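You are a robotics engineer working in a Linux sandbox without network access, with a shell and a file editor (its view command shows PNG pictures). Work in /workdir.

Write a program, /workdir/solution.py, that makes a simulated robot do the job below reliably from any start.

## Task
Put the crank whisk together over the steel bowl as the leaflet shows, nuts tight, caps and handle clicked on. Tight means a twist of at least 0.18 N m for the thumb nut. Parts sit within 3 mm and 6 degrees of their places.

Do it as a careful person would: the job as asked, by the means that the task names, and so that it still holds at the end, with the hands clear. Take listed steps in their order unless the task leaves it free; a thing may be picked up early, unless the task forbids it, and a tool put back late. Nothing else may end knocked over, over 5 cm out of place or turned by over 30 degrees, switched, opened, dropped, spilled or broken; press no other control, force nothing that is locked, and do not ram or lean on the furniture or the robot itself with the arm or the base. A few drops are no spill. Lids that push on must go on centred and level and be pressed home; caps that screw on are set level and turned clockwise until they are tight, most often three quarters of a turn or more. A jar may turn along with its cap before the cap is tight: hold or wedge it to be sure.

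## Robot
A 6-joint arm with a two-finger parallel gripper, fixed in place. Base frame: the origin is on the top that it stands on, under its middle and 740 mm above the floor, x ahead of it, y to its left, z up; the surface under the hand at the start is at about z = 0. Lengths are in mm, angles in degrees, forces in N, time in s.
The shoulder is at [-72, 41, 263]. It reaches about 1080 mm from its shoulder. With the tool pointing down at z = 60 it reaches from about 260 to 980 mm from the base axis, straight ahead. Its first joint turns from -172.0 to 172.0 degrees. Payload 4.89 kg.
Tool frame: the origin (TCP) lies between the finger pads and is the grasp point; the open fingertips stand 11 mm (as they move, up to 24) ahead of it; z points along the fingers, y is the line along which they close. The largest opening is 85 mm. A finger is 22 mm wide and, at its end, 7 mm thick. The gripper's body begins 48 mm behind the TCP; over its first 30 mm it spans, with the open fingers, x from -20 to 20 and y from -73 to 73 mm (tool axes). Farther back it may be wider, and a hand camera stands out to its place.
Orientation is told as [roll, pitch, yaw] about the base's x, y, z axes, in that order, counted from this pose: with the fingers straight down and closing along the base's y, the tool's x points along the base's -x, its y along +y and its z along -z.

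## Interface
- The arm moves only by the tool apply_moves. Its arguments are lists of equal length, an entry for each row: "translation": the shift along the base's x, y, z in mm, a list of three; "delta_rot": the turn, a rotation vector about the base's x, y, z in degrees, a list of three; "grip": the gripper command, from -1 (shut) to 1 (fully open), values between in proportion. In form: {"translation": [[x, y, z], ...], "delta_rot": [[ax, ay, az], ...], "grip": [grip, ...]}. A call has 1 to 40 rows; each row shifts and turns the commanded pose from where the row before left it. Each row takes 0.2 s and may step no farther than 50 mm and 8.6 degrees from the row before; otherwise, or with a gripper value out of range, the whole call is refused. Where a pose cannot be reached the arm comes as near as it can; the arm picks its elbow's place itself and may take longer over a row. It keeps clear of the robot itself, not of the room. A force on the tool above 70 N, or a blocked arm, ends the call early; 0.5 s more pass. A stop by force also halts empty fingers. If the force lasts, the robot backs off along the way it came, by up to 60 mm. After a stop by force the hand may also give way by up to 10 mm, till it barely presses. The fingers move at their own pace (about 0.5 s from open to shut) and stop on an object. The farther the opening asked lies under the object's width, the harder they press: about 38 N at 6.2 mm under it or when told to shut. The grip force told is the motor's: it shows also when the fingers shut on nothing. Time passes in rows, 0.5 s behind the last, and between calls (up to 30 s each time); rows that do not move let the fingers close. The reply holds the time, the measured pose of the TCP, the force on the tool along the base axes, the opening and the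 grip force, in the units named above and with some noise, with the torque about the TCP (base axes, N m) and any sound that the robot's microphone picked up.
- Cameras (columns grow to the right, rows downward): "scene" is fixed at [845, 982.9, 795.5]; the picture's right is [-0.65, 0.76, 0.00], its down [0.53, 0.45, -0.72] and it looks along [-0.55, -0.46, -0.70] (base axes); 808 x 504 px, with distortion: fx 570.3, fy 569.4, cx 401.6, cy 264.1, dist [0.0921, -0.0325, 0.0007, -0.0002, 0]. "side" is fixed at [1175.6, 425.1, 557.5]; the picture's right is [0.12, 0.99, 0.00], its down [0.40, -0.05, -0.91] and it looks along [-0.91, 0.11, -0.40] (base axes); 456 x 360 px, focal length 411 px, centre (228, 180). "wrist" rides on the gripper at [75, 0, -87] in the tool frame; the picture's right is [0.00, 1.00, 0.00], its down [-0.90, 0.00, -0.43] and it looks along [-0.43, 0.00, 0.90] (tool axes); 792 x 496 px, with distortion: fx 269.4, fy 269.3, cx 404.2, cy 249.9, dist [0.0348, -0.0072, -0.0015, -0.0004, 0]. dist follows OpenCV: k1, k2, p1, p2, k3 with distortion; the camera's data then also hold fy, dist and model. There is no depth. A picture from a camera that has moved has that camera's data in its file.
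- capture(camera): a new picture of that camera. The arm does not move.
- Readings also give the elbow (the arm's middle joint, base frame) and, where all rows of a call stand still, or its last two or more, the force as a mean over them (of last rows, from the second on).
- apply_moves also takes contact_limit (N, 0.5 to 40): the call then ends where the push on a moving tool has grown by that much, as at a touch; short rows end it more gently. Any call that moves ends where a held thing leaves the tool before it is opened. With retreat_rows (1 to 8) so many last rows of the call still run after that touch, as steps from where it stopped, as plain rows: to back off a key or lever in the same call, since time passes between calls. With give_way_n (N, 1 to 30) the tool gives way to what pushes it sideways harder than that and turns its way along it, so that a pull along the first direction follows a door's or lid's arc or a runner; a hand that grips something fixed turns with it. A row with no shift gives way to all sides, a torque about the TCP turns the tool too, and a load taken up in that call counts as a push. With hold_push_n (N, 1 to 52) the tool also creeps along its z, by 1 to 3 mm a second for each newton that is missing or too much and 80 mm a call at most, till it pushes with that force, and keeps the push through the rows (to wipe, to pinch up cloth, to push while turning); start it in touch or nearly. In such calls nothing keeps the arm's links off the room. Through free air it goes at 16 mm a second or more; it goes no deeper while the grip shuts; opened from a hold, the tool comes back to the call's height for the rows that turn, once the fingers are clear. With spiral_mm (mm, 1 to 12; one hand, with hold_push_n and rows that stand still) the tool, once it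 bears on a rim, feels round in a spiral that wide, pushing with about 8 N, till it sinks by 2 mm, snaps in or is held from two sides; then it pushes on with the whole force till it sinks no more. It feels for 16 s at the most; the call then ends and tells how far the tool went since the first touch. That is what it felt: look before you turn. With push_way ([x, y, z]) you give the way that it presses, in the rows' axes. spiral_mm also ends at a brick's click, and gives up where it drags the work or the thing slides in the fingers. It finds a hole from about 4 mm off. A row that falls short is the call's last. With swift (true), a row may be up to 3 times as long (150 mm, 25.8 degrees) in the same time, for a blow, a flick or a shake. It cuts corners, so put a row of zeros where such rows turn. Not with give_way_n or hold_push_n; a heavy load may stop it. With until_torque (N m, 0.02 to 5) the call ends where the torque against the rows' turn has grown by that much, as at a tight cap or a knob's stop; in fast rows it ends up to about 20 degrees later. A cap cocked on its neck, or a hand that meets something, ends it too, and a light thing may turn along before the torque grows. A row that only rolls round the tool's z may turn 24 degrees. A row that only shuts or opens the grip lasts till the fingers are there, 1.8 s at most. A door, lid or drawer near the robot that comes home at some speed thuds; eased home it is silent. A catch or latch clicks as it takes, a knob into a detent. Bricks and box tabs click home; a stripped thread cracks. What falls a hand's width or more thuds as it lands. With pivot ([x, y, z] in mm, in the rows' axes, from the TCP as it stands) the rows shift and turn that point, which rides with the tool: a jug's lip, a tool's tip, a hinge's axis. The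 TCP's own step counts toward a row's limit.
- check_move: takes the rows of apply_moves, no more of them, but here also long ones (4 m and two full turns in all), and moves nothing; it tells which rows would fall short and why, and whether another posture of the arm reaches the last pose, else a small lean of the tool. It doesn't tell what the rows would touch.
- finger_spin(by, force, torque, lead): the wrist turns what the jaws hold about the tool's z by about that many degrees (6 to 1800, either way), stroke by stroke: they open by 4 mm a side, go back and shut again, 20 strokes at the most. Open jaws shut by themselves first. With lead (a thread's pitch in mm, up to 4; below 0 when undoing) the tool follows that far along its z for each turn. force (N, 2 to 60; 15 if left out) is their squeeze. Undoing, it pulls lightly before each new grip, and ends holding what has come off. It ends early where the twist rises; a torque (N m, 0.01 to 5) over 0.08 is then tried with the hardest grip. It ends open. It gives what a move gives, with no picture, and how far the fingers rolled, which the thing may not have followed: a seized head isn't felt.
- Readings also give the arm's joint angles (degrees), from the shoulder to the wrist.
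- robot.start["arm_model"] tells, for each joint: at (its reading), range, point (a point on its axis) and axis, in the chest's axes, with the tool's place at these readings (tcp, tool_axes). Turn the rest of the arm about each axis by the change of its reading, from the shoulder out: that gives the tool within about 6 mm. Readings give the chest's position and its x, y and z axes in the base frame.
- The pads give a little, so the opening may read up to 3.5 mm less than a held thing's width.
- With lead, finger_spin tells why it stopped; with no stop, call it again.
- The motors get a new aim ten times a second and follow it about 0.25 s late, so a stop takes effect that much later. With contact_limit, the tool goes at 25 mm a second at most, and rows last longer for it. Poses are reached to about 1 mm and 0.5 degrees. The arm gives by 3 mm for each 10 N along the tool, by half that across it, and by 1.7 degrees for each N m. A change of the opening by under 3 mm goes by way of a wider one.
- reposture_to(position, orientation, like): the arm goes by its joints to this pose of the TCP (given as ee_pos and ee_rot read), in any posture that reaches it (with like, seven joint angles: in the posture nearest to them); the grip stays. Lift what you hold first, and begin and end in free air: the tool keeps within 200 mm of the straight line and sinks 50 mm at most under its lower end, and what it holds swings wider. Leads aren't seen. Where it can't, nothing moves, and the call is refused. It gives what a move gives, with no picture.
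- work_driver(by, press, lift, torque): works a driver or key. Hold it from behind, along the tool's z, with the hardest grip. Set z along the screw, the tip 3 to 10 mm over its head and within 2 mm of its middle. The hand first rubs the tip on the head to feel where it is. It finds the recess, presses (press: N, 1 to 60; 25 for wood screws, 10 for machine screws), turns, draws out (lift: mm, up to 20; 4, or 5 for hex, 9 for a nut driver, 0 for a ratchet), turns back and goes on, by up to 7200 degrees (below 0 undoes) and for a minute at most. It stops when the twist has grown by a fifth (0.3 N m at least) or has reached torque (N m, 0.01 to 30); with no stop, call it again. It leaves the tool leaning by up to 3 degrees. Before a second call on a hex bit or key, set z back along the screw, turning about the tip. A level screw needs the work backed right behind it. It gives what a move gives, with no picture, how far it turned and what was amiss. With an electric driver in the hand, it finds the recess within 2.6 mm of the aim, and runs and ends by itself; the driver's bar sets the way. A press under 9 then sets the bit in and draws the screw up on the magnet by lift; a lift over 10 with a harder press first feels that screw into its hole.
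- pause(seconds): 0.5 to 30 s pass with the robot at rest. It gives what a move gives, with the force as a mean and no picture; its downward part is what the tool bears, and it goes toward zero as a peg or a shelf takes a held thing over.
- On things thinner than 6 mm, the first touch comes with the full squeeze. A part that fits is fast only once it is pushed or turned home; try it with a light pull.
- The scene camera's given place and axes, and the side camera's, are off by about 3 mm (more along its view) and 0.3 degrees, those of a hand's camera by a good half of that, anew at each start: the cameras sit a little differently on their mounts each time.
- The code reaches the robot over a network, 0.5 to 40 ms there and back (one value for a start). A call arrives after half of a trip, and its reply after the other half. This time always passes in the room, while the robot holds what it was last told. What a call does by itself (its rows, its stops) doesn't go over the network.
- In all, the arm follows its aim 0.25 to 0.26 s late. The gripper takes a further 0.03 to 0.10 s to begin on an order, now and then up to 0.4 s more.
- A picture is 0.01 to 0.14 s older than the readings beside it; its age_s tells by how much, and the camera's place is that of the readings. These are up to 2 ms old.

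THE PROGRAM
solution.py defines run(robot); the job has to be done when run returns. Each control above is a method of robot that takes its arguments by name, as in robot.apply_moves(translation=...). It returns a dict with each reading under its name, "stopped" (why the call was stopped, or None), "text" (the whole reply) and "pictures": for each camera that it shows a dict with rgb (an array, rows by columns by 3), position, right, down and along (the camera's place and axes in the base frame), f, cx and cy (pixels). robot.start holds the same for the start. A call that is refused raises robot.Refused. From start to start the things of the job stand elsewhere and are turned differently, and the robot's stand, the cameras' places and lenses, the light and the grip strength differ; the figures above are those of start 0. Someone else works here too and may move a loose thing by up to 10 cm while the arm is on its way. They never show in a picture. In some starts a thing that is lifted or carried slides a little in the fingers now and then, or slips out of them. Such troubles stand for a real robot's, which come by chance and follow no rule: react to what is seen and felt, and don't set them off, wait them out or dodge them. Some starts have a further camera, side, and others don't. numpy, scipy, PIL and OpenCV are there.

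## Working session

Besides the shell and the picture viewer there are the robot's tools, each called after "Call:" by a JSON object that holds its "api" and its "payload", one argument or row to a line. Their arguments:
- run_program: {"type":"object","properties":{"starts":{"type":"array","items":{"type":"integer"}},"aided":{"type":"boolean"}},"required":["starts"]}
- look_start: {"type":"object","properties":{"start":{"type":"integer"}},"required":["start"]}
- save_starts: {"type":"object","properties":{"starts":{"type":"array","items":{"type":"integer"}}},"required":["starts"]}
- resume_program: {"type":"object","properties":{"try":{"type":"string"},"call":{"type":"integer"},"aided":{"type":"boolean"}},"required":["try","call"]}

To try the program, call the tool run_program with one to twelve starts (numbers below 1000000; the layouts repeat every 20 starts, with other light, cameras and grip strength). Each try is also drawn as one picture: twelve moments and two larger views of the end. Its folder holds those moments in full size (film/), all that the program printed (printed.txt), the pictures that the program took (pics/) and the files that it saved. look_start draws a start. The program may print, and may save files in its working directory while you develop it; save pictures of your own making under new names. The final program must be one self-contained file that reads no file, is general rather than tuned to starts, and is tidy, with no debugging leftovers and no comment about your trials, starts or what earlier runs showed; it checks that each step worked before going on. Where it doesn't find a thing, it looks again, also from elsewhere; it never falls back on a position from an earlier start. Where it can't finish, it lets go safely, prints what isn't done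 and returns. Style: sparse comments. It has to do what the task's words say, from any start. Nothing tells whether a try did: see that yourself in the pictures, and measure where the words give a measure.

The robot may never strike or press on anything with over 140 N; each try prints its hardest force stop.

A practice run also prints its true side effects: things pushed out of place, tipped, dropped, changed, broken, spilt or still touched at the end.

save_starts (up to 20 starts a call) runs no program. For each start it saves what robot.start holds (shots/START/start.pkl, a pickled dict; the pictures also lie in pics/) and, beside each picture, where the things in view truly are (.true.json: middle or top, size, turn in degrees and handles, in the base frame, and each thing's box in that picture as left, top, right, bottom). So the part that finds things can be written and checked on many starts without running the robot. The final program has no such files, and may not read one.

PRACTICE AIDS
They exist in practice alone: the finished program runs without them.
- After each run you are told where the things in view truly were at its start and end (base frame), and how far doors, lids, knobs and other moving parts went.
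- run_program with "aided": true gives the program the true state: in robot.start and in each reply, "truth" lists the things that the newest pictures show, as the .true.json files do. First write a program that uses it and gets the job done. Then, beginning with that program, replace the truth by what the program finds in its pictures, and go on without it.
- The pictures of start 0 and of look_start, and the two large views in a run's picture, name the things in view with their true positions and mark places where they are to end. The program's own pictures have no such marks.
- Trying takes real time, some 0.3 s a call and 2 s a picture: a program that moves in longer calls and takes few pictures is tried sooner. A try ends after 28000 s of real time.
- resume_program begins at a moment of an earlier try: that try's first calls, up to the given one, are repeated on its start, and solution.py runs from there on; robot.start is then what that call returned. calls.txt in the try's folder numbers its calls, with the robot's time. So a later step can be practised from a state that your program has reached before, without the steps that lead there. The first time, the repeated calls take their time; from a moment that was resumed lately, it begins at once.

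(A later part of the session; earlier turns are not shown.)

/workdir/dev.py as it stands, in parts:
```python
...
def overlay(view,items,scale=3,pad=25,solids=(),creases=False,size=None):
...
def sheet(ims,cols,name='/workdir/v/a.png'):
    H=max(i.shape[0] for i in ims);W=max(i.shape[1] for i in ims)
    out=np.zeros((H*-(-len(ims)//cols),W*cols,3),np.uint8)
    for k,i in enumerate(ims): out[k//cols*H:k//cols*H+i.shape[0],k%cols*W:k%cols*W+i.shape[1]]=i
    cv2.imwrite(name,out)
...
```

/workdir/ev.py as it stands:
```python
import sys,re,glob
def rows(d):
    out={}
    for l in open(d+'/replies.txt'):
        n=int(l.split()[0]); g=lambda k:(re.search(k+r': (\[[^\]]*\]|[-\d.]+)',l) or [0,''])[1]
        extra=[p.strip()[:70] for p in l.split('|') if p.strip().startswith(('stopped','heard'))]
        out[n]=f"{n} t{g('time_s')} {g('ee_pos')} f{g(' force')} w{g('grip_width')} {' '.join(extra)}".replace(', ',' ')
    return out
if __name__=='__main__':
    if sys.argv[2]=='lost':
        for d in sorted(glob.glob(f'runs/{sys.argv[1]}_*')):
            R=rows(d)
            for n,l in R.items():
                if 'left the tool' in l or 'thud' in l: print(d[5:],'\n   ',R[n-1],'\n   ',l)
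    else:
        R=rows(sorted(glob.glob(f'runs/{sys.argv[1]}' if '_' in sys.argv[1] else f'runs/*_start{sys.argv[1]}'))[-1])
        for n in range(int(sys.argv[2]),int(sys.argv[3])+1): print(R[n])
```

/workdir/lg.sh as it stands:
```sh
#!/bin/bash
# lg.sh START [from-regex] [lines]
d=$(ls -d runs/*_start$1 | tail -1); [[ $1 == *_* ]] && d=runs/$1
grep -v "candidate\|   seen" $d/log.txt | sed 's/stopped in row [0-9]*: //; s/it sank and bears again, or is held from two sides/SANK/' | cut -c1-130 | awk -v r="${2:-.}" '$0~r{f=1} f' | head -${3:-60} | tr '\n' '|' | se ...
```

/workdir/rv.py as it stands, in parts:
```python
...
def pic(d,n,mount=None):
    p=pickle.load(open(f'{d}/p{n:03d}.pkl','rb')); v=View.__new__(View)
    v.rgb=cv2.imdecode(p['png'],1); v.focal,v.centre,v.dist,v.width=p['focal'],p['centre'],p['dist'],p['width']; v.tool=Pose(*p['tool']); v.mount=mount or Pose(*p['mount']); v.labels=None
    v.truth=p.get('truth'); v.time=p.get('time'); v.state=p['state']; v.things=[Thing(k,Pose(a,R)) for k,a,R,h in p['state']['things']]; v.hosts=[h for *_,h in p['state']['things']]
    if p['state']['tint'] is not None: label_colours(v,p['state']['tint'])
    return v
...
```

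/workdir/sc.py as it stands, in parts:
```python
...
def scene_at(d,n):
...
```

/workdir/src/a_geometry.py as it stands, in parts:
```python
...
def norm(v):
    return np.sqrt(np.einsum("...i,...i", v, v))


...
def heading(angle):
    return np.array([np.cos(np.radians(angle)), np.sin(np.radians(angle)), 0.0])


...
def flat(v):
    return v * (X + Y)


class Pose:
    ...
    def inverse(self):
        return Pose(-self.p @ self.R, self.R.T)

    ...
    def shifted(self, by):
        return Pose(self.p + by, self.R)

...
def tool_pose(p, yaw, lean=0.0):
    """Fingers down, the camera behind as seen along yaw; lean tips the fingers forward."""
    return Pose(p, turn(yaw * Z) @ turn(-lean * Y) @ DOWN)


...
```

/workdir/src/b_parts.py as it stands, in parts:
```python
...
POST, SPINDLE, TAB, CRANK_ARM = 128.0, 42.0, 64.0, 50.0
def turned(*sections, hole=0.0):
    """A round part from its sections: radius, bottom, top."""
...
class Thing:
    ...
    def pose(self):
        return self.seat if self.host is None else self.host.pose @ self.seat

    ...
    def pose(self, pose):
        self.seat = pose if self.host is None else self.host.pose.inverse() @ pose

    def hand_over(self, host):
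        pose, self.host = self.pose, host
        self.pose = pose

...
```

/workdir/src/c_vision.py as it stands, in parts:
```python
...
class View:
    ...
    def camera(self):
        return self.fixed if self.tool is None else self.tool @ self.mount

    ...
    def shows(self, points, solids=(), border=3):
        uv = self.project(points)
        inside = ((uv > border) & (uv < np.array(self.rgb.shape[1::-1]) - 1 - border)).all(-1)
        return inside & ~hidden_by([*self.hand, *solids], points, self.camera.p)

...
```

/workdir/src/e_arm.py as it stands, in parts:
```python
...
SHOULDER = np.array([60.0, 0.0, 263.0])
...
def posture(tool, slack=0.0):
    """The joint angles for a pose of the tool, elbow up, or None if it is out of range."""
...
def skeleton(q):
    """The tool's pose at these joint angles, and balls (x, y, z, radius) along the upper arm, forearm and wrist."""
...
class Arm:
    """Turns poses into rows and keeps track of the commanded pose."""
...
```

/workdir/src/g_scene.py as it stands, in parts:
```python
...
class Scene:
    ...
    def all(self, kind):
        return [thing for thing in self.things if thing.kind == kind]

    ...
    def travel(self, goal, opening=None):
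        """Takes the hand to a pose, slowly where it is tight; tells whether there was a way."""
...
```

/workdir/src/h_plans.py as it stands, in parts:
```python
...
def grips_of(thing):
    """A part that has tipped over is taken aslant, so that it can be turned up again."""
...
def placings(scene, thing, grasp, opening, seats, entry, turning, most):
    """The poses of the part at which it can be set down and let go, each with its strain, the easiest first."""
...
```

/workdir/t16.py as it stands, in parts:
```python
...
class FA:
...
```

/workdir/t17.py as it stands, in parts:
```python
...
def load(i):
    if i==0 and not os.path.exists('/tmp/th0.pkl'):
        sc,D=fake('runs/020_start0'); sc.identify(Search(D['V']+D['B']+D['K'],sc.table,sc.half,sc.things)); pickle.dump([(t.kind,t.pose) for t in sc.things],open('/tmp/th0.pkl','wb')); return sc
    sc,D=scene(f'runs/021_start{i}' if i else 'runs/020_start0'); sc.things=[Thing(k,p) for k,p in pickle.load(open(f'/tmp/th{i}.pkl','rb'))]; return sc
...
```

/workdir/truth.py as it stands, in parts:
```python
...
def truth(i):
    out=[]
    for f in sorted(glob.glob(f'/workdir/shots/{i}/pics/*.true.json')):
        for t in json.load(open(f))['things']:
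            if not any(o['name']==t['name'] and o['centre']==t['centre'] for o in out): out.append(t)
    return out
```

```bash
cd /workdir && ./lg.sh 6 "mount" 500
```

```text
mount [75.9 -0.3 -88.9]|whisk 85.03 24.72 0.65 0.64|pic 17|pic 18|pic 19|whisk 84.56 25.08 0.57 0.56|pic 20|pic 21|pic 22
== ring 0 146.40 52.41|plan ring 0 30 12 30 7.92 ([0 0 70.0])|pic 23|confirm [205.0 -39.7 0] [0 -0.1 0] 0.75|width 10.40 12|pic 24|held [1.6 0 0.9] 0.23|way -12.77|pic 25|in hand -0.85 0.45|at [0.5 -0.4 2.7] [0.6 -0.8 0.4]|at [0.7 -0.1 0.5] [1.1 -1.0 3.2]|at [0.7 -0.1 -0.1] [-1.2 0.9 5.0]|pic 26|share 1
== bowl 0 194.20 61.58|plan bowl 0 12 2 38 1.26 ([0 0 70.0])|pic 27|confirm [359.1 183.9 0] [1.5 -0.1 0] 0.89|width 2.90 2|pic 28|held [-0.3 0 0] 0.32|pic 29|in hand 3.65 0.62|at [-0.2 -0.2 2.9] [0.2 1.8 3.0]|at [-0.1 -0.4 2.7] [1.1 2.3 3.5]|pic 30|share 1|pic 31|pic 32|pic 33|measure bowl [-2.8 -0.3 0] [0 0 0] 0.73 3|adjust bowl [2.0 2.0 18.0] -80|pic 34|pic 35|pic 36|measure bowl [0.7 0.5 0] [0 0 0] 0.71 3|adjust bowl [-0.2 -0.9 18.0] -80
== spacer 0 266.10 67.51|plan spacer 0 0 22 40 2.44 ([0 0 70.0])|pic 37|confirm [440.6 -447.4 0] [0 -0.1 0] 0.96|width 20.30 22|pic 38|held [-0.3 0 0] 0.92|pic 39|in hand 0.01 0.82|at [-0.2 0 38.6] [-0.4 -1.2 -0.1]|at [0.1 0.1 4.1] [1.7 -2.5 0.5]|at [0 0 -0.1] [-0.4 -1.0 9.9]|at [0 0 -0.1] [-0.5 -1.5 9.5]|pic 40|share 1
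== spacer 0 311.10 74.30|plan spacer 0 22 22 40 4.39 ([0 0 70.0])|pic 41|confirm [869.1 -487.2 0] [-0.1 0.2 0] 0.96|width 21.90 22|pic 42|held [-0.1 0 -0.1] 0.64|pic 43|in hand 0.08 0.59|at [0 0.3 10.4] [0.5 -0.6 0.2]|at [0.3 0.4 -0.1] [-1.1 0.9 7.3]|at [0.3 0.3 -0.1] [-1.6 0.2 8.2]|pic 44|share 1
== bridge 0 361.20 80.22|plan bridge 0 0 8 26 6.57 ([0 0 70.0])|pic 45|confirm [551.4 -20.9 0] [-0.3 -0.1 0] 0.97|width 7.90 8|pic 46|held [0.3 0 0] 0.80|pic 47|in hand 0.01 0.80|at [-0.1 -0.6 12.3] [-3.4 0.9 8.5]|at [0.1 -0.7 12.3] [-2.5 0.9 9.4]|! call 135 SANK|felt [0.5 -0.2 6.5] [-0.2 0.2 -1.8]|at [-0.3 0 1.7] [1.6 -1.1 3.9]|at [-0.1 0 0.9] [1.2 -0.6 4.4]|pic 48|share 1
== nut 0 401.60 82.40|plan nut 0 0 28 46 2.32 ([0 0 70.0])|pic 49|confirm [476.3 -405.8 0] [0.1 -0.1 0] 0.70|width 29.10 28|pic 50|held [0 0 0] 0.62|pic 51|in hand 0.19 0.78|at [-0.7 0.2 7.5] [-5.9 0 7.3]|at [-0.7 0.2 7.5] [-5.0 0.3 5.0]|spun 2.50 41.90|spun 6.30 41.90|! call 158 the twist at the wrist rose to the torque asked for|spun 6.60 41.90|pic 52|share 1
== nut 0 583.40 85.15|plan nut 0 8 28 46 2.11 ([0 0 70.0])|pic 53|confirm [767.1 -608.7 0] [0.2 0.2 0] 0.71|width 30.30 28|pic 54|held [-0.1 0 0] 0.48|pic 55|in hand -0.06 0.75|pic 56|confirm [437.6 -529.1 -4.0] [0.5 -0.6 0] 0.74|plan nut 0 0 28 46 2.31 ([0 0 70.0])|pic 57|confirm [437.8 -529.3 -4.0] [0.2 -0.3 0] 0.72|width 29.70 28|pic 58|held [-1.6 0 0] 0.65|pic 59|in hand 0.47 0.68|at [0.2 -0.2 9.1] [-1.4 1.2 5.4]|at [0.2 -0.3 9.1] [-1.0 0.7 4.8]|spun 6.70 44.70|spun 10.30 42.10|! call 189 the twist at the wrist rose to the torque asked for|spun 12.30 41.70|pic 60|share 1
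== whisk 0 809.90 90.38|pic 61|pic 62|pic 63|measure bridge [-0.8 0.9 0] [0 0 -0.1] 0.89 3|plan whisk 85 30 9 27 3.65 ([0 0 70.0])|pic 64|confirm [598.6 -501.4 24.6] [0.4 0.3 0] 0.64|width 9.10 9|pic 65|held [-0.3 0 -0.4] 0.61|pic 66|in hand 0.05 0.64|at [0.7 -0.2 48.5] [1.0 0.2 0.4]|at [-0.2 0.2 8.6] [1.3 -0.6 0.9]|at [0.2 -0.3 0] [-2.0 -0.1 5.8]|at [0.2 -0.3 0] [-1.5 0.5 6.3]|pic 67|share 1
== whisk 0 874 101.34|plan whisk 17.83 30 7 25 15.20 ([21.7 12.5 4.0] [21.7 12.5 70.0])|pic 68|confirm [775.0 -180.1 95.5] [0.3 -0.1 0] 0.78|width 5.80 7|pic 69|held [0.5 0 0.1] 0.76|pic 70|in hand 0.25 0.85|at [-0.5 -0.1 54.5] [0.1 -0.2 -0.1]|at [-0.4 -0.4 15.5] [-0.1 -0.5 -0.4]|at [-0.4 -0.5 0.3] [-0.8 -0.6 2.3]|at [-0.3 -0.5 0.1] [-0.8 1.2 3.7]|pic 71|share 1
== gear 0 932.30 117.64|pic 72|pic 73|pic 74|measure whisk [0.4 0.2 0] [0 0 0] 0.65 3|plan gear 0 0 27 45 3.15 ([0 0 70.0])|pic 75|confirm [686.4 -332.6 0] [-0.4 0.1 0] 0.61|width 26.80 27|pic 76|held [-1.1 0 0] 0.47|pic 77|in hand 0.03 0.48|at [0.6 -0.3 13.6] [-1.0 1.2 3.8]|at [0.9 -0.1 10.2] [0.2 -1.7 3.8]|at [0.4 0.1 6.9] [-1.1 -0.4 2.8]|at [0.4 0.2 3.1] [-0.7 0 2.7]|at [0.4 0.1 0.4] [0.5 -0.7 3.7]|at [0.4 0.2 -0.4] [-0.4 -0.2 5.7]|pic 78|share 1
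== gear 0 990.70 127.74|pic 79|pic 80|pic 81|measure whisk [-0.3 -0.2 0] [0 0 0] 0.72 3|plan gear 0 0 27 45 3.22 ([0 0 70.0])|pic 82|confirm [759.0 -359.2 0] [0.1 -0.2 0] 0.53|width 26.80 27|pic 83|held [-0.3 0 0] 0.43|pic 84|in hand 0.64 0.44|at [0.3 -0.2 15.3] [-0.6 -0.2 6.3]|at [0.4 -0.2 15.3] [-1.6 1.2 7.9]|felt [0.6 0.1 13.8] [-1.0 1.2 5.1]|at [0.6 0.1 13.5] [-1.0 0.5 5.1]|felt [0.8 -0.1 0.4] [-1.9 1.6 4.8]|at [0.7 -0.3 0.2] [0.1 2.0 4.7]|pic 85|share 1
== cap 0 1058.20 134.41|plan cap 0 0 16 34 1.84 ([0 0 70.0])|pic 86|confirm [768.0 -439.8 0] [0.1 -0.3 0] 0.96|width 15.80 16|pic 87|held [-0.2 0 0] 0.57|pic 88|in hand 0.05 0.67|! call 276 None heard: snap|at [-0.1 -0.1 0.5] [0.2 1.1 4.4]|pic 89|share 1
== cap 0 1090.30 136.55|plan cap 0 0 16 34 1.84 ([0 0 70.0])|pic 90|confirm [511.0 -365.0 0] [0.1 -0.2 0] 0.97|width 15.90 16|pic 91|held [-0.2 0 0] 0.53|pic 92|in hand 0.09 0.68|! call 289 None heard: snap|at [-0.2 0.3 0.3] [-0.1 0.4 4.1]|pic 93|share 1
== funnel 0 1117.50 138.59|plan funnel 0 0 58 76 1.23 ([0 0 70.0])|pic 94|confirm [872.3 -285.7 84.0] [-0.7 -1.0 0] 0.79|width 57.50 58|pic 95|held [-1.9 0 0] 0.81|pic 96|in hand -0.04 0.73|at [0.5 0.6 3.5] [-0.7 0.6 0.4]|at [0.2 0.6 -0.1] [0.2 0.6 5.3]|at [0.2 0.6 -0.1] [-0.9 1.3 5.3]|pic 97|share 0.95
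== crank 0 1154 140.98|plan crank 0 0 21.50 39.50 4.66 ([0 0 70.0])|pic 98|confirm [653.4 -265.6 0] [-0.5 -0.8 0] 0.56|width 22.10 21.50|pic 99|held [1.6 0 0] 0.66|pic 100|in hand 2.28 0.36|at [0.5 -0.6 56.5] [-1.3 0.6 8.2]|at [0.6 -0.6 56.5] [-0.2 0 6.9]|! call 316 SANK|felt [-0.7 0.5 0.9] [-0.2 -0.1 1.0]|at [-0.7 0.4 0.8] [-1.5 0.9 7.9]|pic 101|share 0.96
== handle 0 1203.60 145.09|pic 102|pic 103|pic 104|measure crank [0 0 0] [0 0 0.5] 0.46 3|plan handle 0 0 22.50 40.50 1.22 ([0 0 70.0])|pic 105|confirm [629.5 -560.6 0] [0.4 0 0] 0.68|width 24.40 22.50|pic 106|held [-0.2 0 0] 0.59|pic 107|in hand -0 0.63|! call 336 None heard: snap|at [0.2 -0.5 0.3] [0.4 0.1 3.1]|pic 108|share 0.85
== blue cap 0 1253.10 154.92|plan blue cap 0 0 21 39 1.69 ([0 0 70.0])|pic 109|confirm [692.9 -588.7 0] [0.3 -0.1 0] 0.96|width 21.10 21|pic 110|held [-0.4 0 0] 0.63|pic 111|in hand 0.25 0.57|at [-0.1 -0.7 2.5] [-0.8 0.8 8.0]|at [0.1 -0.7 2.6] [-1.1 1.3 6.4]|! call 362 None heard: snap|push 10 [0.1 -0.2 1.8] [-2.6 1.8 11.7]|pic 112|share 1|pic 113|pic 114|pic 115|measure crank [0 0 0] [0 0 0.1] 0.64 3|adjust crank [0 0 16.0] 0.57|END 1305.70 167.16 294 MB|
```

View /workdir/runs/024_start10/film.png

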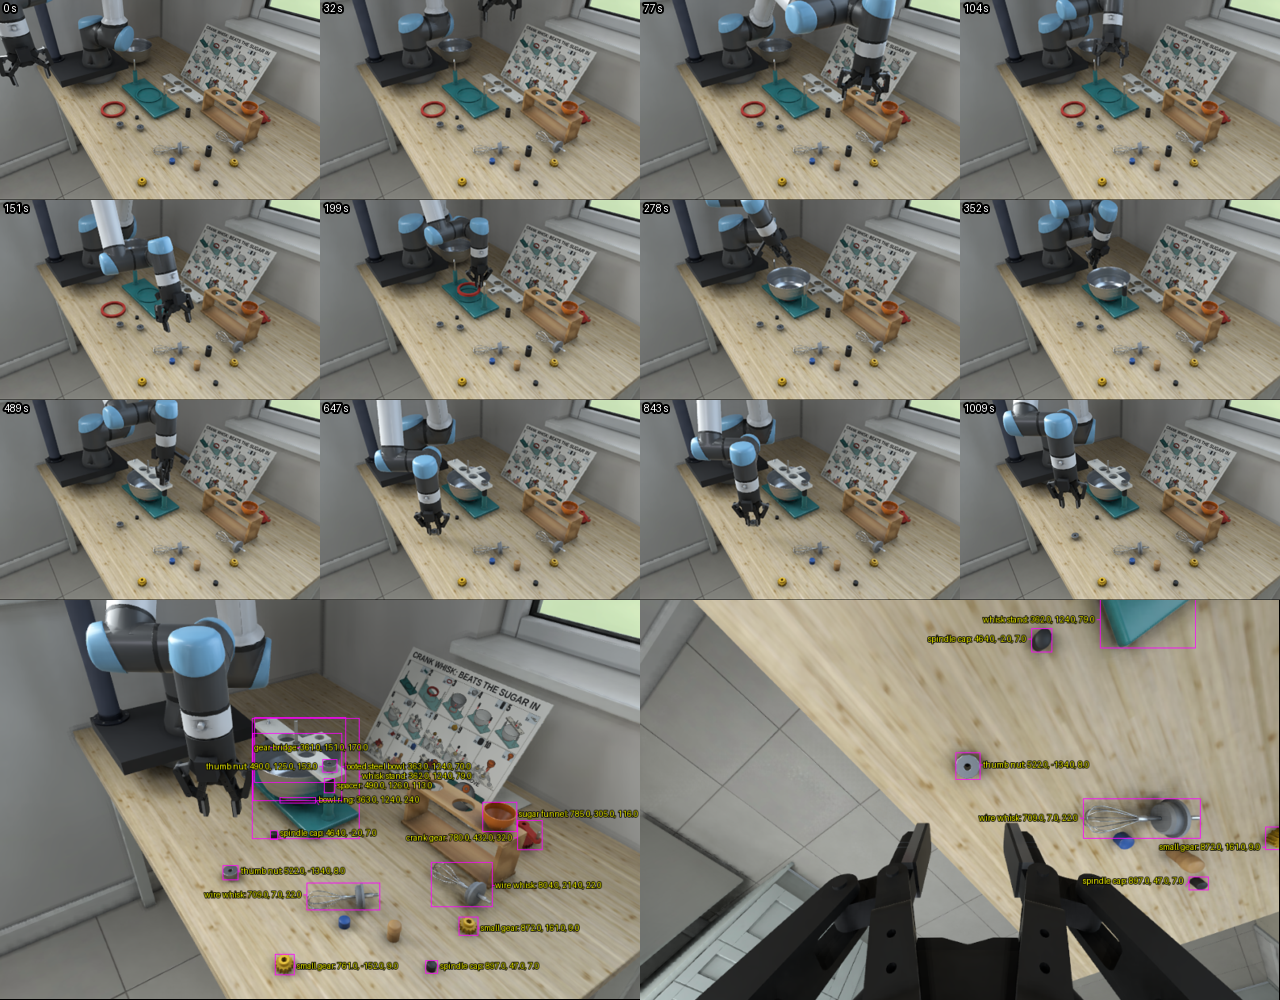

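```bash
cd /workdir && ls runs/024_start10 | head -20; grep -n "blocked" runs/024_start10/calls.txt | head -3 | cut -c1-900; sed -n '175,182p' runs/024_start10/calls.txt | cut -c1-400; python3 ev.py 024_start10 130 136
```

```text
calls.txt
end.pkl
film
film.png
log.txt
p001.pkl
p002.pkl
p003.pkl
p004.pkl
p005.pkl
p006.pkl
p007.pkl
p008.pkl
p009.pkl
p010.pkl
p011.pkl
p012.pkl
p013.pkl
p014.pkl
p015.pkl
175 359.3 s check_move
176 363.0 s apply_moves
177 363.0 s check_move
178 363.0 s capture
179 367.1 s apply_moves
180 367.9 s apply_moves
181 369.5 s apply_moves
182 369.5 s capture
130 t591.6 [471.8 -87.5 27.7] f[-0.2 -0.1 0.0] w46.0 
131 t592.3 [471.1 -86.8 29.0] f[-0.2 -0.9 0.5] w46.0 
132 t593.2 [470.8 -86.6 29.0] f[-1.1 0.4 0.7] w28.0 
133 t597.8 [470.3 -87.3 99.0] f[-1.0 0.8 -0.3] w28.0 
134 t605.7 [267.5 114.8 208.7] f[0.1 0.2 -1.7] w28.0 stopped in row 22: the arm was blocked (forearm on something outside);
135 t612.2 [523.0 -135.7 48.8] f[-0.9 0.1 -0.5] w28.0 
136 t614.0 [522.8 -135.5 31.3] f[-0.1 0.3 -0.3] w28.0 
```

```bash
cd /workdir && cat sc.py && cat > t30.py <<'EOF'
from sc import *
from t16 import FA
sc,v=scene_at('runs/024_start10',51); stand=sc.all('stand')[0]
nut=min(sc.all('nut'),key=lambda t:t.pose.p[2])
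class R:
    start=dict(ee_pos=[0,0,0],ee_rot=[0,0,0],grip_width=28)
arm=Arm(R()); T=v.tool.shifted(70*Z); arm.aim=T; arm.opening=0
class A(Arm):
    tool=pose=None
    width=28
    def reaches(s,p): return True
    def send(s,poses,**k):
        for i,p in enumerate(poses):
            q=posture(p,30); e=skeleton(q)[2][0]
            print(i+1,p.p.round(),q.round(),e.round())
        s.tool=s.pose=s.aim=poses[-1]; return dict(stopped=None)
arm.__class__=A; arm.tool=arm.pose=v.tool; sc.arm=arm; nut.hand_over(arm); arm.held=nut; arm.tool=arm.pose=T
g=[g for g in grips_of(nut) if g.cost<1][0]
goal=stand.pose@Pose([POST,0,145]); print(goal.p)
P=placings(sc,nut,g.tool,38,[goal],13,90,8)
print([round(s,2) for s,p in P])
sc.travel(P[2][1].shifted(37*Z)@nut.seat.inverse())
EOF
python3 t30.py | tail -22
```

```text
from rv import *
class FakeArm:
    def __init__(s,tool,w): s.tool=s.pose=s.aim=tool; s.width=s.opening=w
    def reaches(s,p): return True
    def follow(s,p,*a,**k): s.tool=s.pose=s.aim=p[-1]
def scene_at(d,n):
    v=pic(d,n); sc=Scene.__new__(Scene); sc.arm=FakeArm(v.tool,v.width); sc.mount=v.mount; sc.lens=pic(d,n); st=v.state
    sc.things=v.things; sc.tint=st['tint']; sc.half=st['half']; sc.table=Pose(*st['table']); sc.arm.held=None
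    poses=[t.pose for t in v.things]
    for t,h,p in zip(v.things,v.hosts,poses):
        if h is not None:
            t.host=sc.arm if h<0 else v.things[h]; t.seat=(v.tool if h<0 else poses[h]).inverse()@p
            if h<0: sc.arm.held=t
    sc.raise_walls(); return sc,v
3 [ 426. -112.   99.] [-38.   9. 142. 151.  90. -10.] [116. -35. 683.  50.]
4 [ 404. -125.   99.] [-42.   7. 145. 152.  90. -16.] [103. -29. 685.  50.]
5 [ 385. -123.   99.] [-44.   5. 147. 152.  90. -20.] [ 90. -19. 687.  50.]
6 [ 371. -101.   99.] [-42.   2. 150. 153.  90. -23.] [ 75.  -5. 688.  50.]
7 [356. -80.  99.] [-42.  -1. 153. 153.  90. -26.] [ 58.  11. 688.  50.]
8 [345. -69. 117.] [-41.  -8. 154. 146.  90. -28.] [ 20.  44. 684.  50.]
9 [337. -60. 139.] [-41. -16. 154. 138.  90. -30.] [-22.  80. 672.  50.]
10 [329. -51. 162.] [-41. -23. 153. 130.  90. -31.] [-60. 112. 655.  50.]
11 [311. -35. 165.] [-40. -29. 155. 126.  90. -35.] [-92. 138. 635.  50.]
12 [291. -19. 165.] [-41. -36. 157. 121.  90. -39.] [-126.  168.  607.   50.]
13 [281. -11. 185.] [-41. -43. 155. 112.  90. -41.] [-154.  194.  575.   50.]
14 [274.  -6. 209.] [-41. -48. 152. 104.  90. -43.] [-173.  213.  548.   50.]
15 [260.  10. 211.] [-40. -53. 153. 100.  90. -45.] [-196.  223.  519.   50.]
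16 [270.  34. 211.] [-31. -49. 152. 104.  90. -37.] [-211.  169.  544.   50.]
17 [279.  58. 211.] [-22. -44. 151. 108.  90. -29.] [-210.  117.  570.   50.]
18 [288.  82. 211.] [-14. -39. 150. 112.  90. -23.] [-195.   72.  595.   50.]
19 [285. 101. 211.] [ -9. -37. 150. 112.  90. -20.] [-194.   48.  601.   50.]
20 [262. 112. 211.] [ -7. -42. 151. 109.  90. -22.] [-223.   42.  577.   50.]
21 [246. 118. 211.] [ -6. -46. 152. 106.  90. -24.] [-242.   37.  559.   50.]
22 [240. 121. 211.] [ -5. -47. 152. 105.  90. -24.] [-250.   34.  552.   50.]
23 [235. 122. 211.] [ -5. -48. 152. 104.  90. -25.] [-256.   32.  546.   50.]
24 [233. 123. 211.] [ -4. -49. 152. 104.  90. -25.] [-258.   32.  544.   50.]
```

```bash
cd /workdir && cat > t31.py <<'EOF'
from rv import *
import json
for d in sorted(glob.glob('runs/023_*')+glob.glob('runs/024_*')):
    out=[]
    for f in sorted(glob.glob(d+'/p*.pkl')):
        T=pickle.load(open(f,'rb'))['truth'] or []
        s=[(t['centre'],t['yaw']) for t in T if t['name']=='whisk stand']
        if s and s[0] not in out: out.append(s[0])
    print(d,out)
for i in range(20):
    fs=glob.glob(f'shots/{i}/*scene*.true.json')
    T=json.load(open(fs[0])); T=T if isinstance(T,list) else T.get('things',T)
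    s=[t for t in T if t['name']=='whisk stand'][0]
    c=np.array(s.get('centre',s.get('middle')),float); yaw=s.get('yaw',s.get('turn'))
    P=[c*[1,1,0]+k*128*heading(yaw) for k in (-1,1)]
    p=min(P,key=lambda p:norm(flat(p-SHOULDER)))
    q=posture(tool_pose(p+190*Z,0),200); e=skeleton(q)[2][0]
    print(i,c,yaw,p.round(),round(norm(flat(p-SHOULDER))),q.round(),e.round())
EOF
python3 t31.py; ls shots/0
```

```text
runs/023_start0 [([121.0, 401.0, 79.0], 154.0), ([118.0, 412.0, 79.0], 149.0)]
runs/023_start1 [([381.0, 290.0, 79.0], 4.0), ([381.0, 289.0, 79.0], 4.0)]
runs/023_start12 [([312.0, 137.0, 79.0], -97.0), ([311.0, 137.0, 79.0], -98.0), ([310.0, 138.0, 79.0], -97.0)]
runs/023_start14 [([440.0, 125.0, 79.0], 0.0)]
runs/023_start2 [([383.0, -97.0, 79.0], 58.0), ([384.0, -97.0, 79.0], 58.0)]
runs/023_start3 [([470.0, -81.0, 79.0], -45.0)]
runs/023_start4 [([470.0, -59.0, 79.0], -49.0), ([469.0, -59.0, 79.0], -49.0)]
runs/023_start5 [([415.0, -191.0, 79.0], 75.0), ([414.0, -191.0, 79.0], 75.0)]
runs/023_start8 [([424.0, 277.0, 79.0], -2.0), ([423.0, 276.0, 79.0], -1.0)]
runs/023_start9 [([348.0, 44.0, 79.0], 89.0), ([347.0, 44.0, 79.0], 89.0), ([346.0, 44.0, 79.0], 89.0)]
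runs/024_start10 [([362.0, 124.0, 79.0], 0.0)]
runs/024_start6 [([462.0, -146.0, 79.0], -39.0), ([463.0, -146.0, 79.0], -39.0)]
pics
start.pklTraceback (most recent call last):
  File "/workdir/t31.py", line 12, in <module>
    T=json.load(open(fs[0])); T=T if isinstance(T,list) else T.get('things',T)
                     ~~^^^
IndexError: list index out of range
```

```bash
cd /workdir && cat truth.py | head -20; cat > t31.py <<'EOF'
from dev import *
from truth import truth
for i in range(20):
    T=truth(i)
    s=[t for t in T if t['name']=='whisk stand'][0]
    c=np.array(s['centre'],float); yaw=s['yaw']
    P=[c*[1,1,0]+k*128*heading(yaw) for k in (-1,1)]
    p=min(P,key=lambda p:norm(flat(p-SHOULDER)))
    q=posture(tool_pose(p+190*Z,0),200); e=skeleton(q)[2][0]
    b=[t for t in T if 'steel bowl' in t['name']][0]['centre']
    print(i,c,yaw,p.round(),round(norm(flat(p-SHOULDER))),q.round()[:4],e.round()[:3],'bowl',b[:2])
EOF
python3 t31.py
```

```text
import json,glob
def truth(i):
    out=[]
    for f in sorted(glob.glob(f'/workdir/shots/{i}/pics/*.true.json')):
        for t in json.load(open(f))['things']:
            if not any(o['name']==t['name'] and o['centre']==t['centre'] for o in out): out.append(t)
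    return out
0 [121. 401.  79.] 154.0 [236. 345.   0.] 387 [ 43.  -5. 135. 130.] [ 30. -18. 687.] bowl [-244.0, 371.0]
1 [381. 290.  79.] 4.0 [253. 281.   0.] 341 [ 32. -12. 141. 129.] [-21. -43. 678.] bowl [-3.0, 488.0]
2 [383. -97.  79.] 58.0 [ 315. -206.    0.] 328 [-63. -15. 143. 128.] [ 16. 101. 674.] bowl [381.0, 300.0]
3 [470. -81.  79.] -45.0 [379.  10.   0.] 320 [-23. -17. 144. 127.] [-49.  54. 670.] bowl [344.0, 379.0]
4 [470. -59.  79.] -49.0 [386.  38.   0.] 328 [-18. -15. 143. 128.] [-42.  39. 674.] bowl [336.0, 368.0]
5 [ 415. -191.   79.] 75.0 [448. -67.   0.] 394 [-30.  -4. 134. 131.] [ 40.  20. 687.] bowl [361.0, 319.0]
6 [ 462. -146.   79.] -39.0 [363. -65.   0.] 310 [-38. -19. 145. 127.] [-43.  89. 666.] bowl [358.0, 185.0]
7 [ 475. -142.   79.] -45.0 [384. -51.   0.] 329 [-33. -15. 143. 128.] [-27.  65. 674.] bowl [334.0, 196.0]
8 [424. 277.  79.] -2.0 [296. 281.   0.] 367 [ 29.  -8. 138. 130.] [  6. -22. 684.] bowl [57.0, 545.0]
9 [348.  44.  79.] 89.0 [346. -84.   0.] 298 [-43. -21. 147. 125.] [-47. 110. 659.] bowl [111.0, 316.0]
10 [362. 124.  79.] 0.0 [234. 124.   0.] 214 [ -3. -46. 155. 109.] [-243.   25.  560.] bowl [-27.0, 273.0]
11 [ 295. -345.   79.] -90.0 [ 295. -217.    0.] 320 [-67. -16. 144. 127.] [ 20. 114. 671.] bowl [450.0, 30.0]
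12 [312. 137.  79.] -97.0 [296.  10.   0.] 237 [-32. -38. 153. 115.] [-156.  144.  600.] bowl [72.0, 416.0]
13 [176. 599.  79.] -6.0 [ 49. 612.   0.] 612 [ 78.  24. 100. 124.] [ 88. 171. 651.] bowl [445.0, 836.0]
14 [440. 125.  79.] 0.0 [312. 125.   0.] 281 [ -2. -25. 148. 123.] [-119.   13.  648.] bowl [66.0, 273.0]
15 [ 142. -324.   79.] -166.0 [  18. -355.    0.] 357 [-119.  -10.  139.  130.] [100.  58. 682.] bowl [478.0, -17.0]
16 [  3. 405.  79.] 46.0 [-86. 313.   0.] 345 [ 92. -12. 141. 129.] [ 56. -86. 679.] bowl [-432.0, 329.0]
17 [427. 236.  79.] 1.0 [299. 234.   0.] 334 [ 21. -14. 142. 128.] [-37. -29. 676.] bowl [89.0, 396.0]
18 [455.  60.  79.] 70.0 [411. -60.   0.] 356 [-32. -10. 139. 130.] [  3.  44. 682.] bowl [70.0, 500.0]
19 [427.  86.  79.] 18.0 [305.  46.   0.] 250 [-22. -34. 152. 118.] [-156.   94.  617.] bowl [151.0, 428.0]
```

```bash
cd /workdir && cat rv.py; cat > t32.py <<'EOF'
from rv import *
ims=[]
for d in ('runs/024_start10','runs/024_start6'):
    N=len(glob.glob(d+'/p*.pkl')); ref=pic(d,30); c=[]
    nuts=[t for t in ref.things if t.kind=='nut']
    for n in range(1,46):
        v=pic(d,n)
        for t in nuts:
            o=v.camera.p-t.pose.p; el=np.degrees(np.arcsin(o[2]/norm(o)))
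            if el<42 and norm(o)<330 and v.shows(t.pose.p[None]+8*Z).all(): c.append((norm(o),n,t,el))
    for dist,n,t,el in sorted(c,key=lambda x:x[0])[:4]:
        v=pic(d,n); print(d,n,dist,el)
        ims.append(overlay(v,[(turned((9,0,4),(14.7,4,16),hole=4.4),t.pose)],size=300,pad=10))
sheet(ims,4)
EOF
python3 t32.py
```

```text
from dev import *
import dev,json
dev.log=lambda *a:None
def pic(d,n,mount=None):
    p=pickle.load(open(f'{d}/p{n:03d}.pkl','rb')); v=View.__new__(View)
    v.rgb=cv2.imdecode(p['png'],1); v.focal,v.centre,v.dist,v.width=p['focal'],p['centre'],p['dist'],p['width']; v.tool=Pose(*p['tool']); v.mount=mount or Pose(*p['mount']); v.labels=None
    v.truth=p.get('truth'); v.time=p.get('time'); v.state=p['state']; v.things=[Thing(k,Pose(a,R)) for k,a,R,h in p['state']['things']]; v.hosts=[h for *_,h in p['state']['things']]
    if p['state']['tint'] is not None: label_colours(v,p['state']['tint'])
    return v
def draw(v,kinds=None,scale=1.0,crop=None):
    im=cv2.resize(v.rgb[...,::-1].copy(),None,fx=scale,fy=scale,interpolation=cv2.INTER_CUBIC if scale>1 else cv2.INTER_AREA)
    for t in v.things:
        if len(t.shape.edges) and (kinds is None or t.kind in kinds):
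            for q in Trace(v,t.shape,t.pose,[s for o in v.things if o is not t for s in o.cover],1,True).pixel: cv2.circle(im,tuple(np.rint(((q+.5)*scale-.5)*8).astype(int).tolist()),5,(255,0,255),-1,cv2.LINE_AA,3)
    if crop: im=im[int(crop[1]*scale):int(crop[3]*scale),int(crop[0]*scale):int(crop[2]*scale)]
    return im
def rundir(s): return sorted(glob.glob(f'/workdir/runs/{s}*' if '_' in s else f'/workdir/runs/*_start{s}'))[-1]
if __name__=='__main__':
    # rv.py start cols scale crop n n n
    d=rundir(sys.argv[1]); crop=None if sys.argv[4]=='-' else list(map(int,sys.argv[4].split(','))); ims=[]
    for n in sys.argv[5:]:
        im=draw(pic(d,int(n)),None,float(sys.argv[3]),crop).copy(); cv2.putText(im,n,(3,16),0,.6,(0,255,0),2); ims.append(im)
    sheet(ims,int(sys.argv[2]))
runs/024_start10 24 220.718566761029 33.75417785209812
runs/024_start10 17 270.8847353392122 40.78788806564554
runs/024_start10 19 320.3994003193769 33.22517765519871
runs/024_start6 19 277.9714648762766 39.47386510896317
runs/024_start6 19 279.13101695412774 39.278117752791594
runs/024_start6 17 312.8525089203933 34.464144773065485
```

View /workdir/v/a.png

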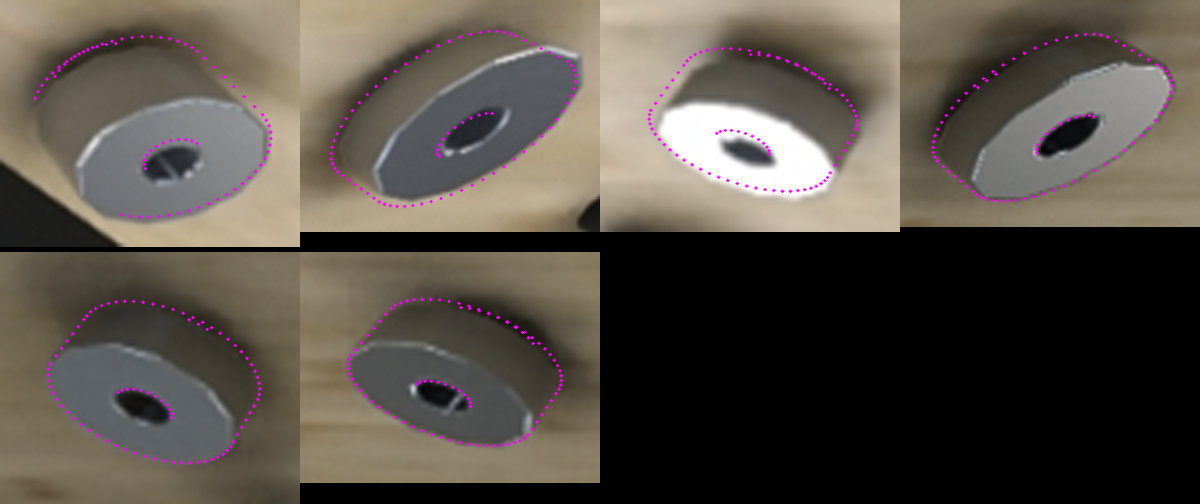

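```bash
cd /workdir && cat > t33.py <<'EOF'
from rv import *
for d in sorted(glob.glob('runs/023_*')+glob.glob('runs/024_*')):
    seen=[]; out=[]
    for n,f in enumerate(sorted(glob.glob(d+'/p*.pkl')),1):
        p=pickle.load(open(f,'rb'))
        for t in p['truth'] or []:
            c=np.array(t['centre'],float); same=[s for s in seen if s[0]==t['name']]
            cnt=2 if t['name'] in('spacer','wire whisk','small gear','thumb nut','spindle cap') else 1
            if any(norm(c-s[1])<6 for s in same): continue
            if len(same)>=cnt:
                s=min(same,key=lambda s:norm(c-s[1]))
                if abs(c[2]-s[1][2])<3 and norm(c-s[1])<110 and c[2]<120 and norm(flat(p['tool'][0]-c))>25: out.append(f"p{n} {t['name']} {norm(c-s[1]):.0f}")
            seen.append((t['name'],c))
    print(d,out)
EOF
python3 t33.py
```

```text
runs/023_start0 []
runs/023_start1 ['p25 footed steel bowl 82', 'p96 wire whisk 83']
runs/023_start12 ['p23 footed steel bowl 54', 'p76 wire whisk 84']
runs/023_start14 []
runs/023_start2 []
runs/023_start3 ['p19 bowl ring 7', 'p75 wire whisk 83']
runs/023_start4 ['p78 wire whisk 84']
runs/023_start5 []
runs/023_start8 []
runs/023_start9 ['p22 footed steel bowl 35', 'p23 footed steel bowl 63', 'p89 wire whisk 84']
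runs/024_start10 []
runs/024_start6 ['p71 wire whisk 83']
```

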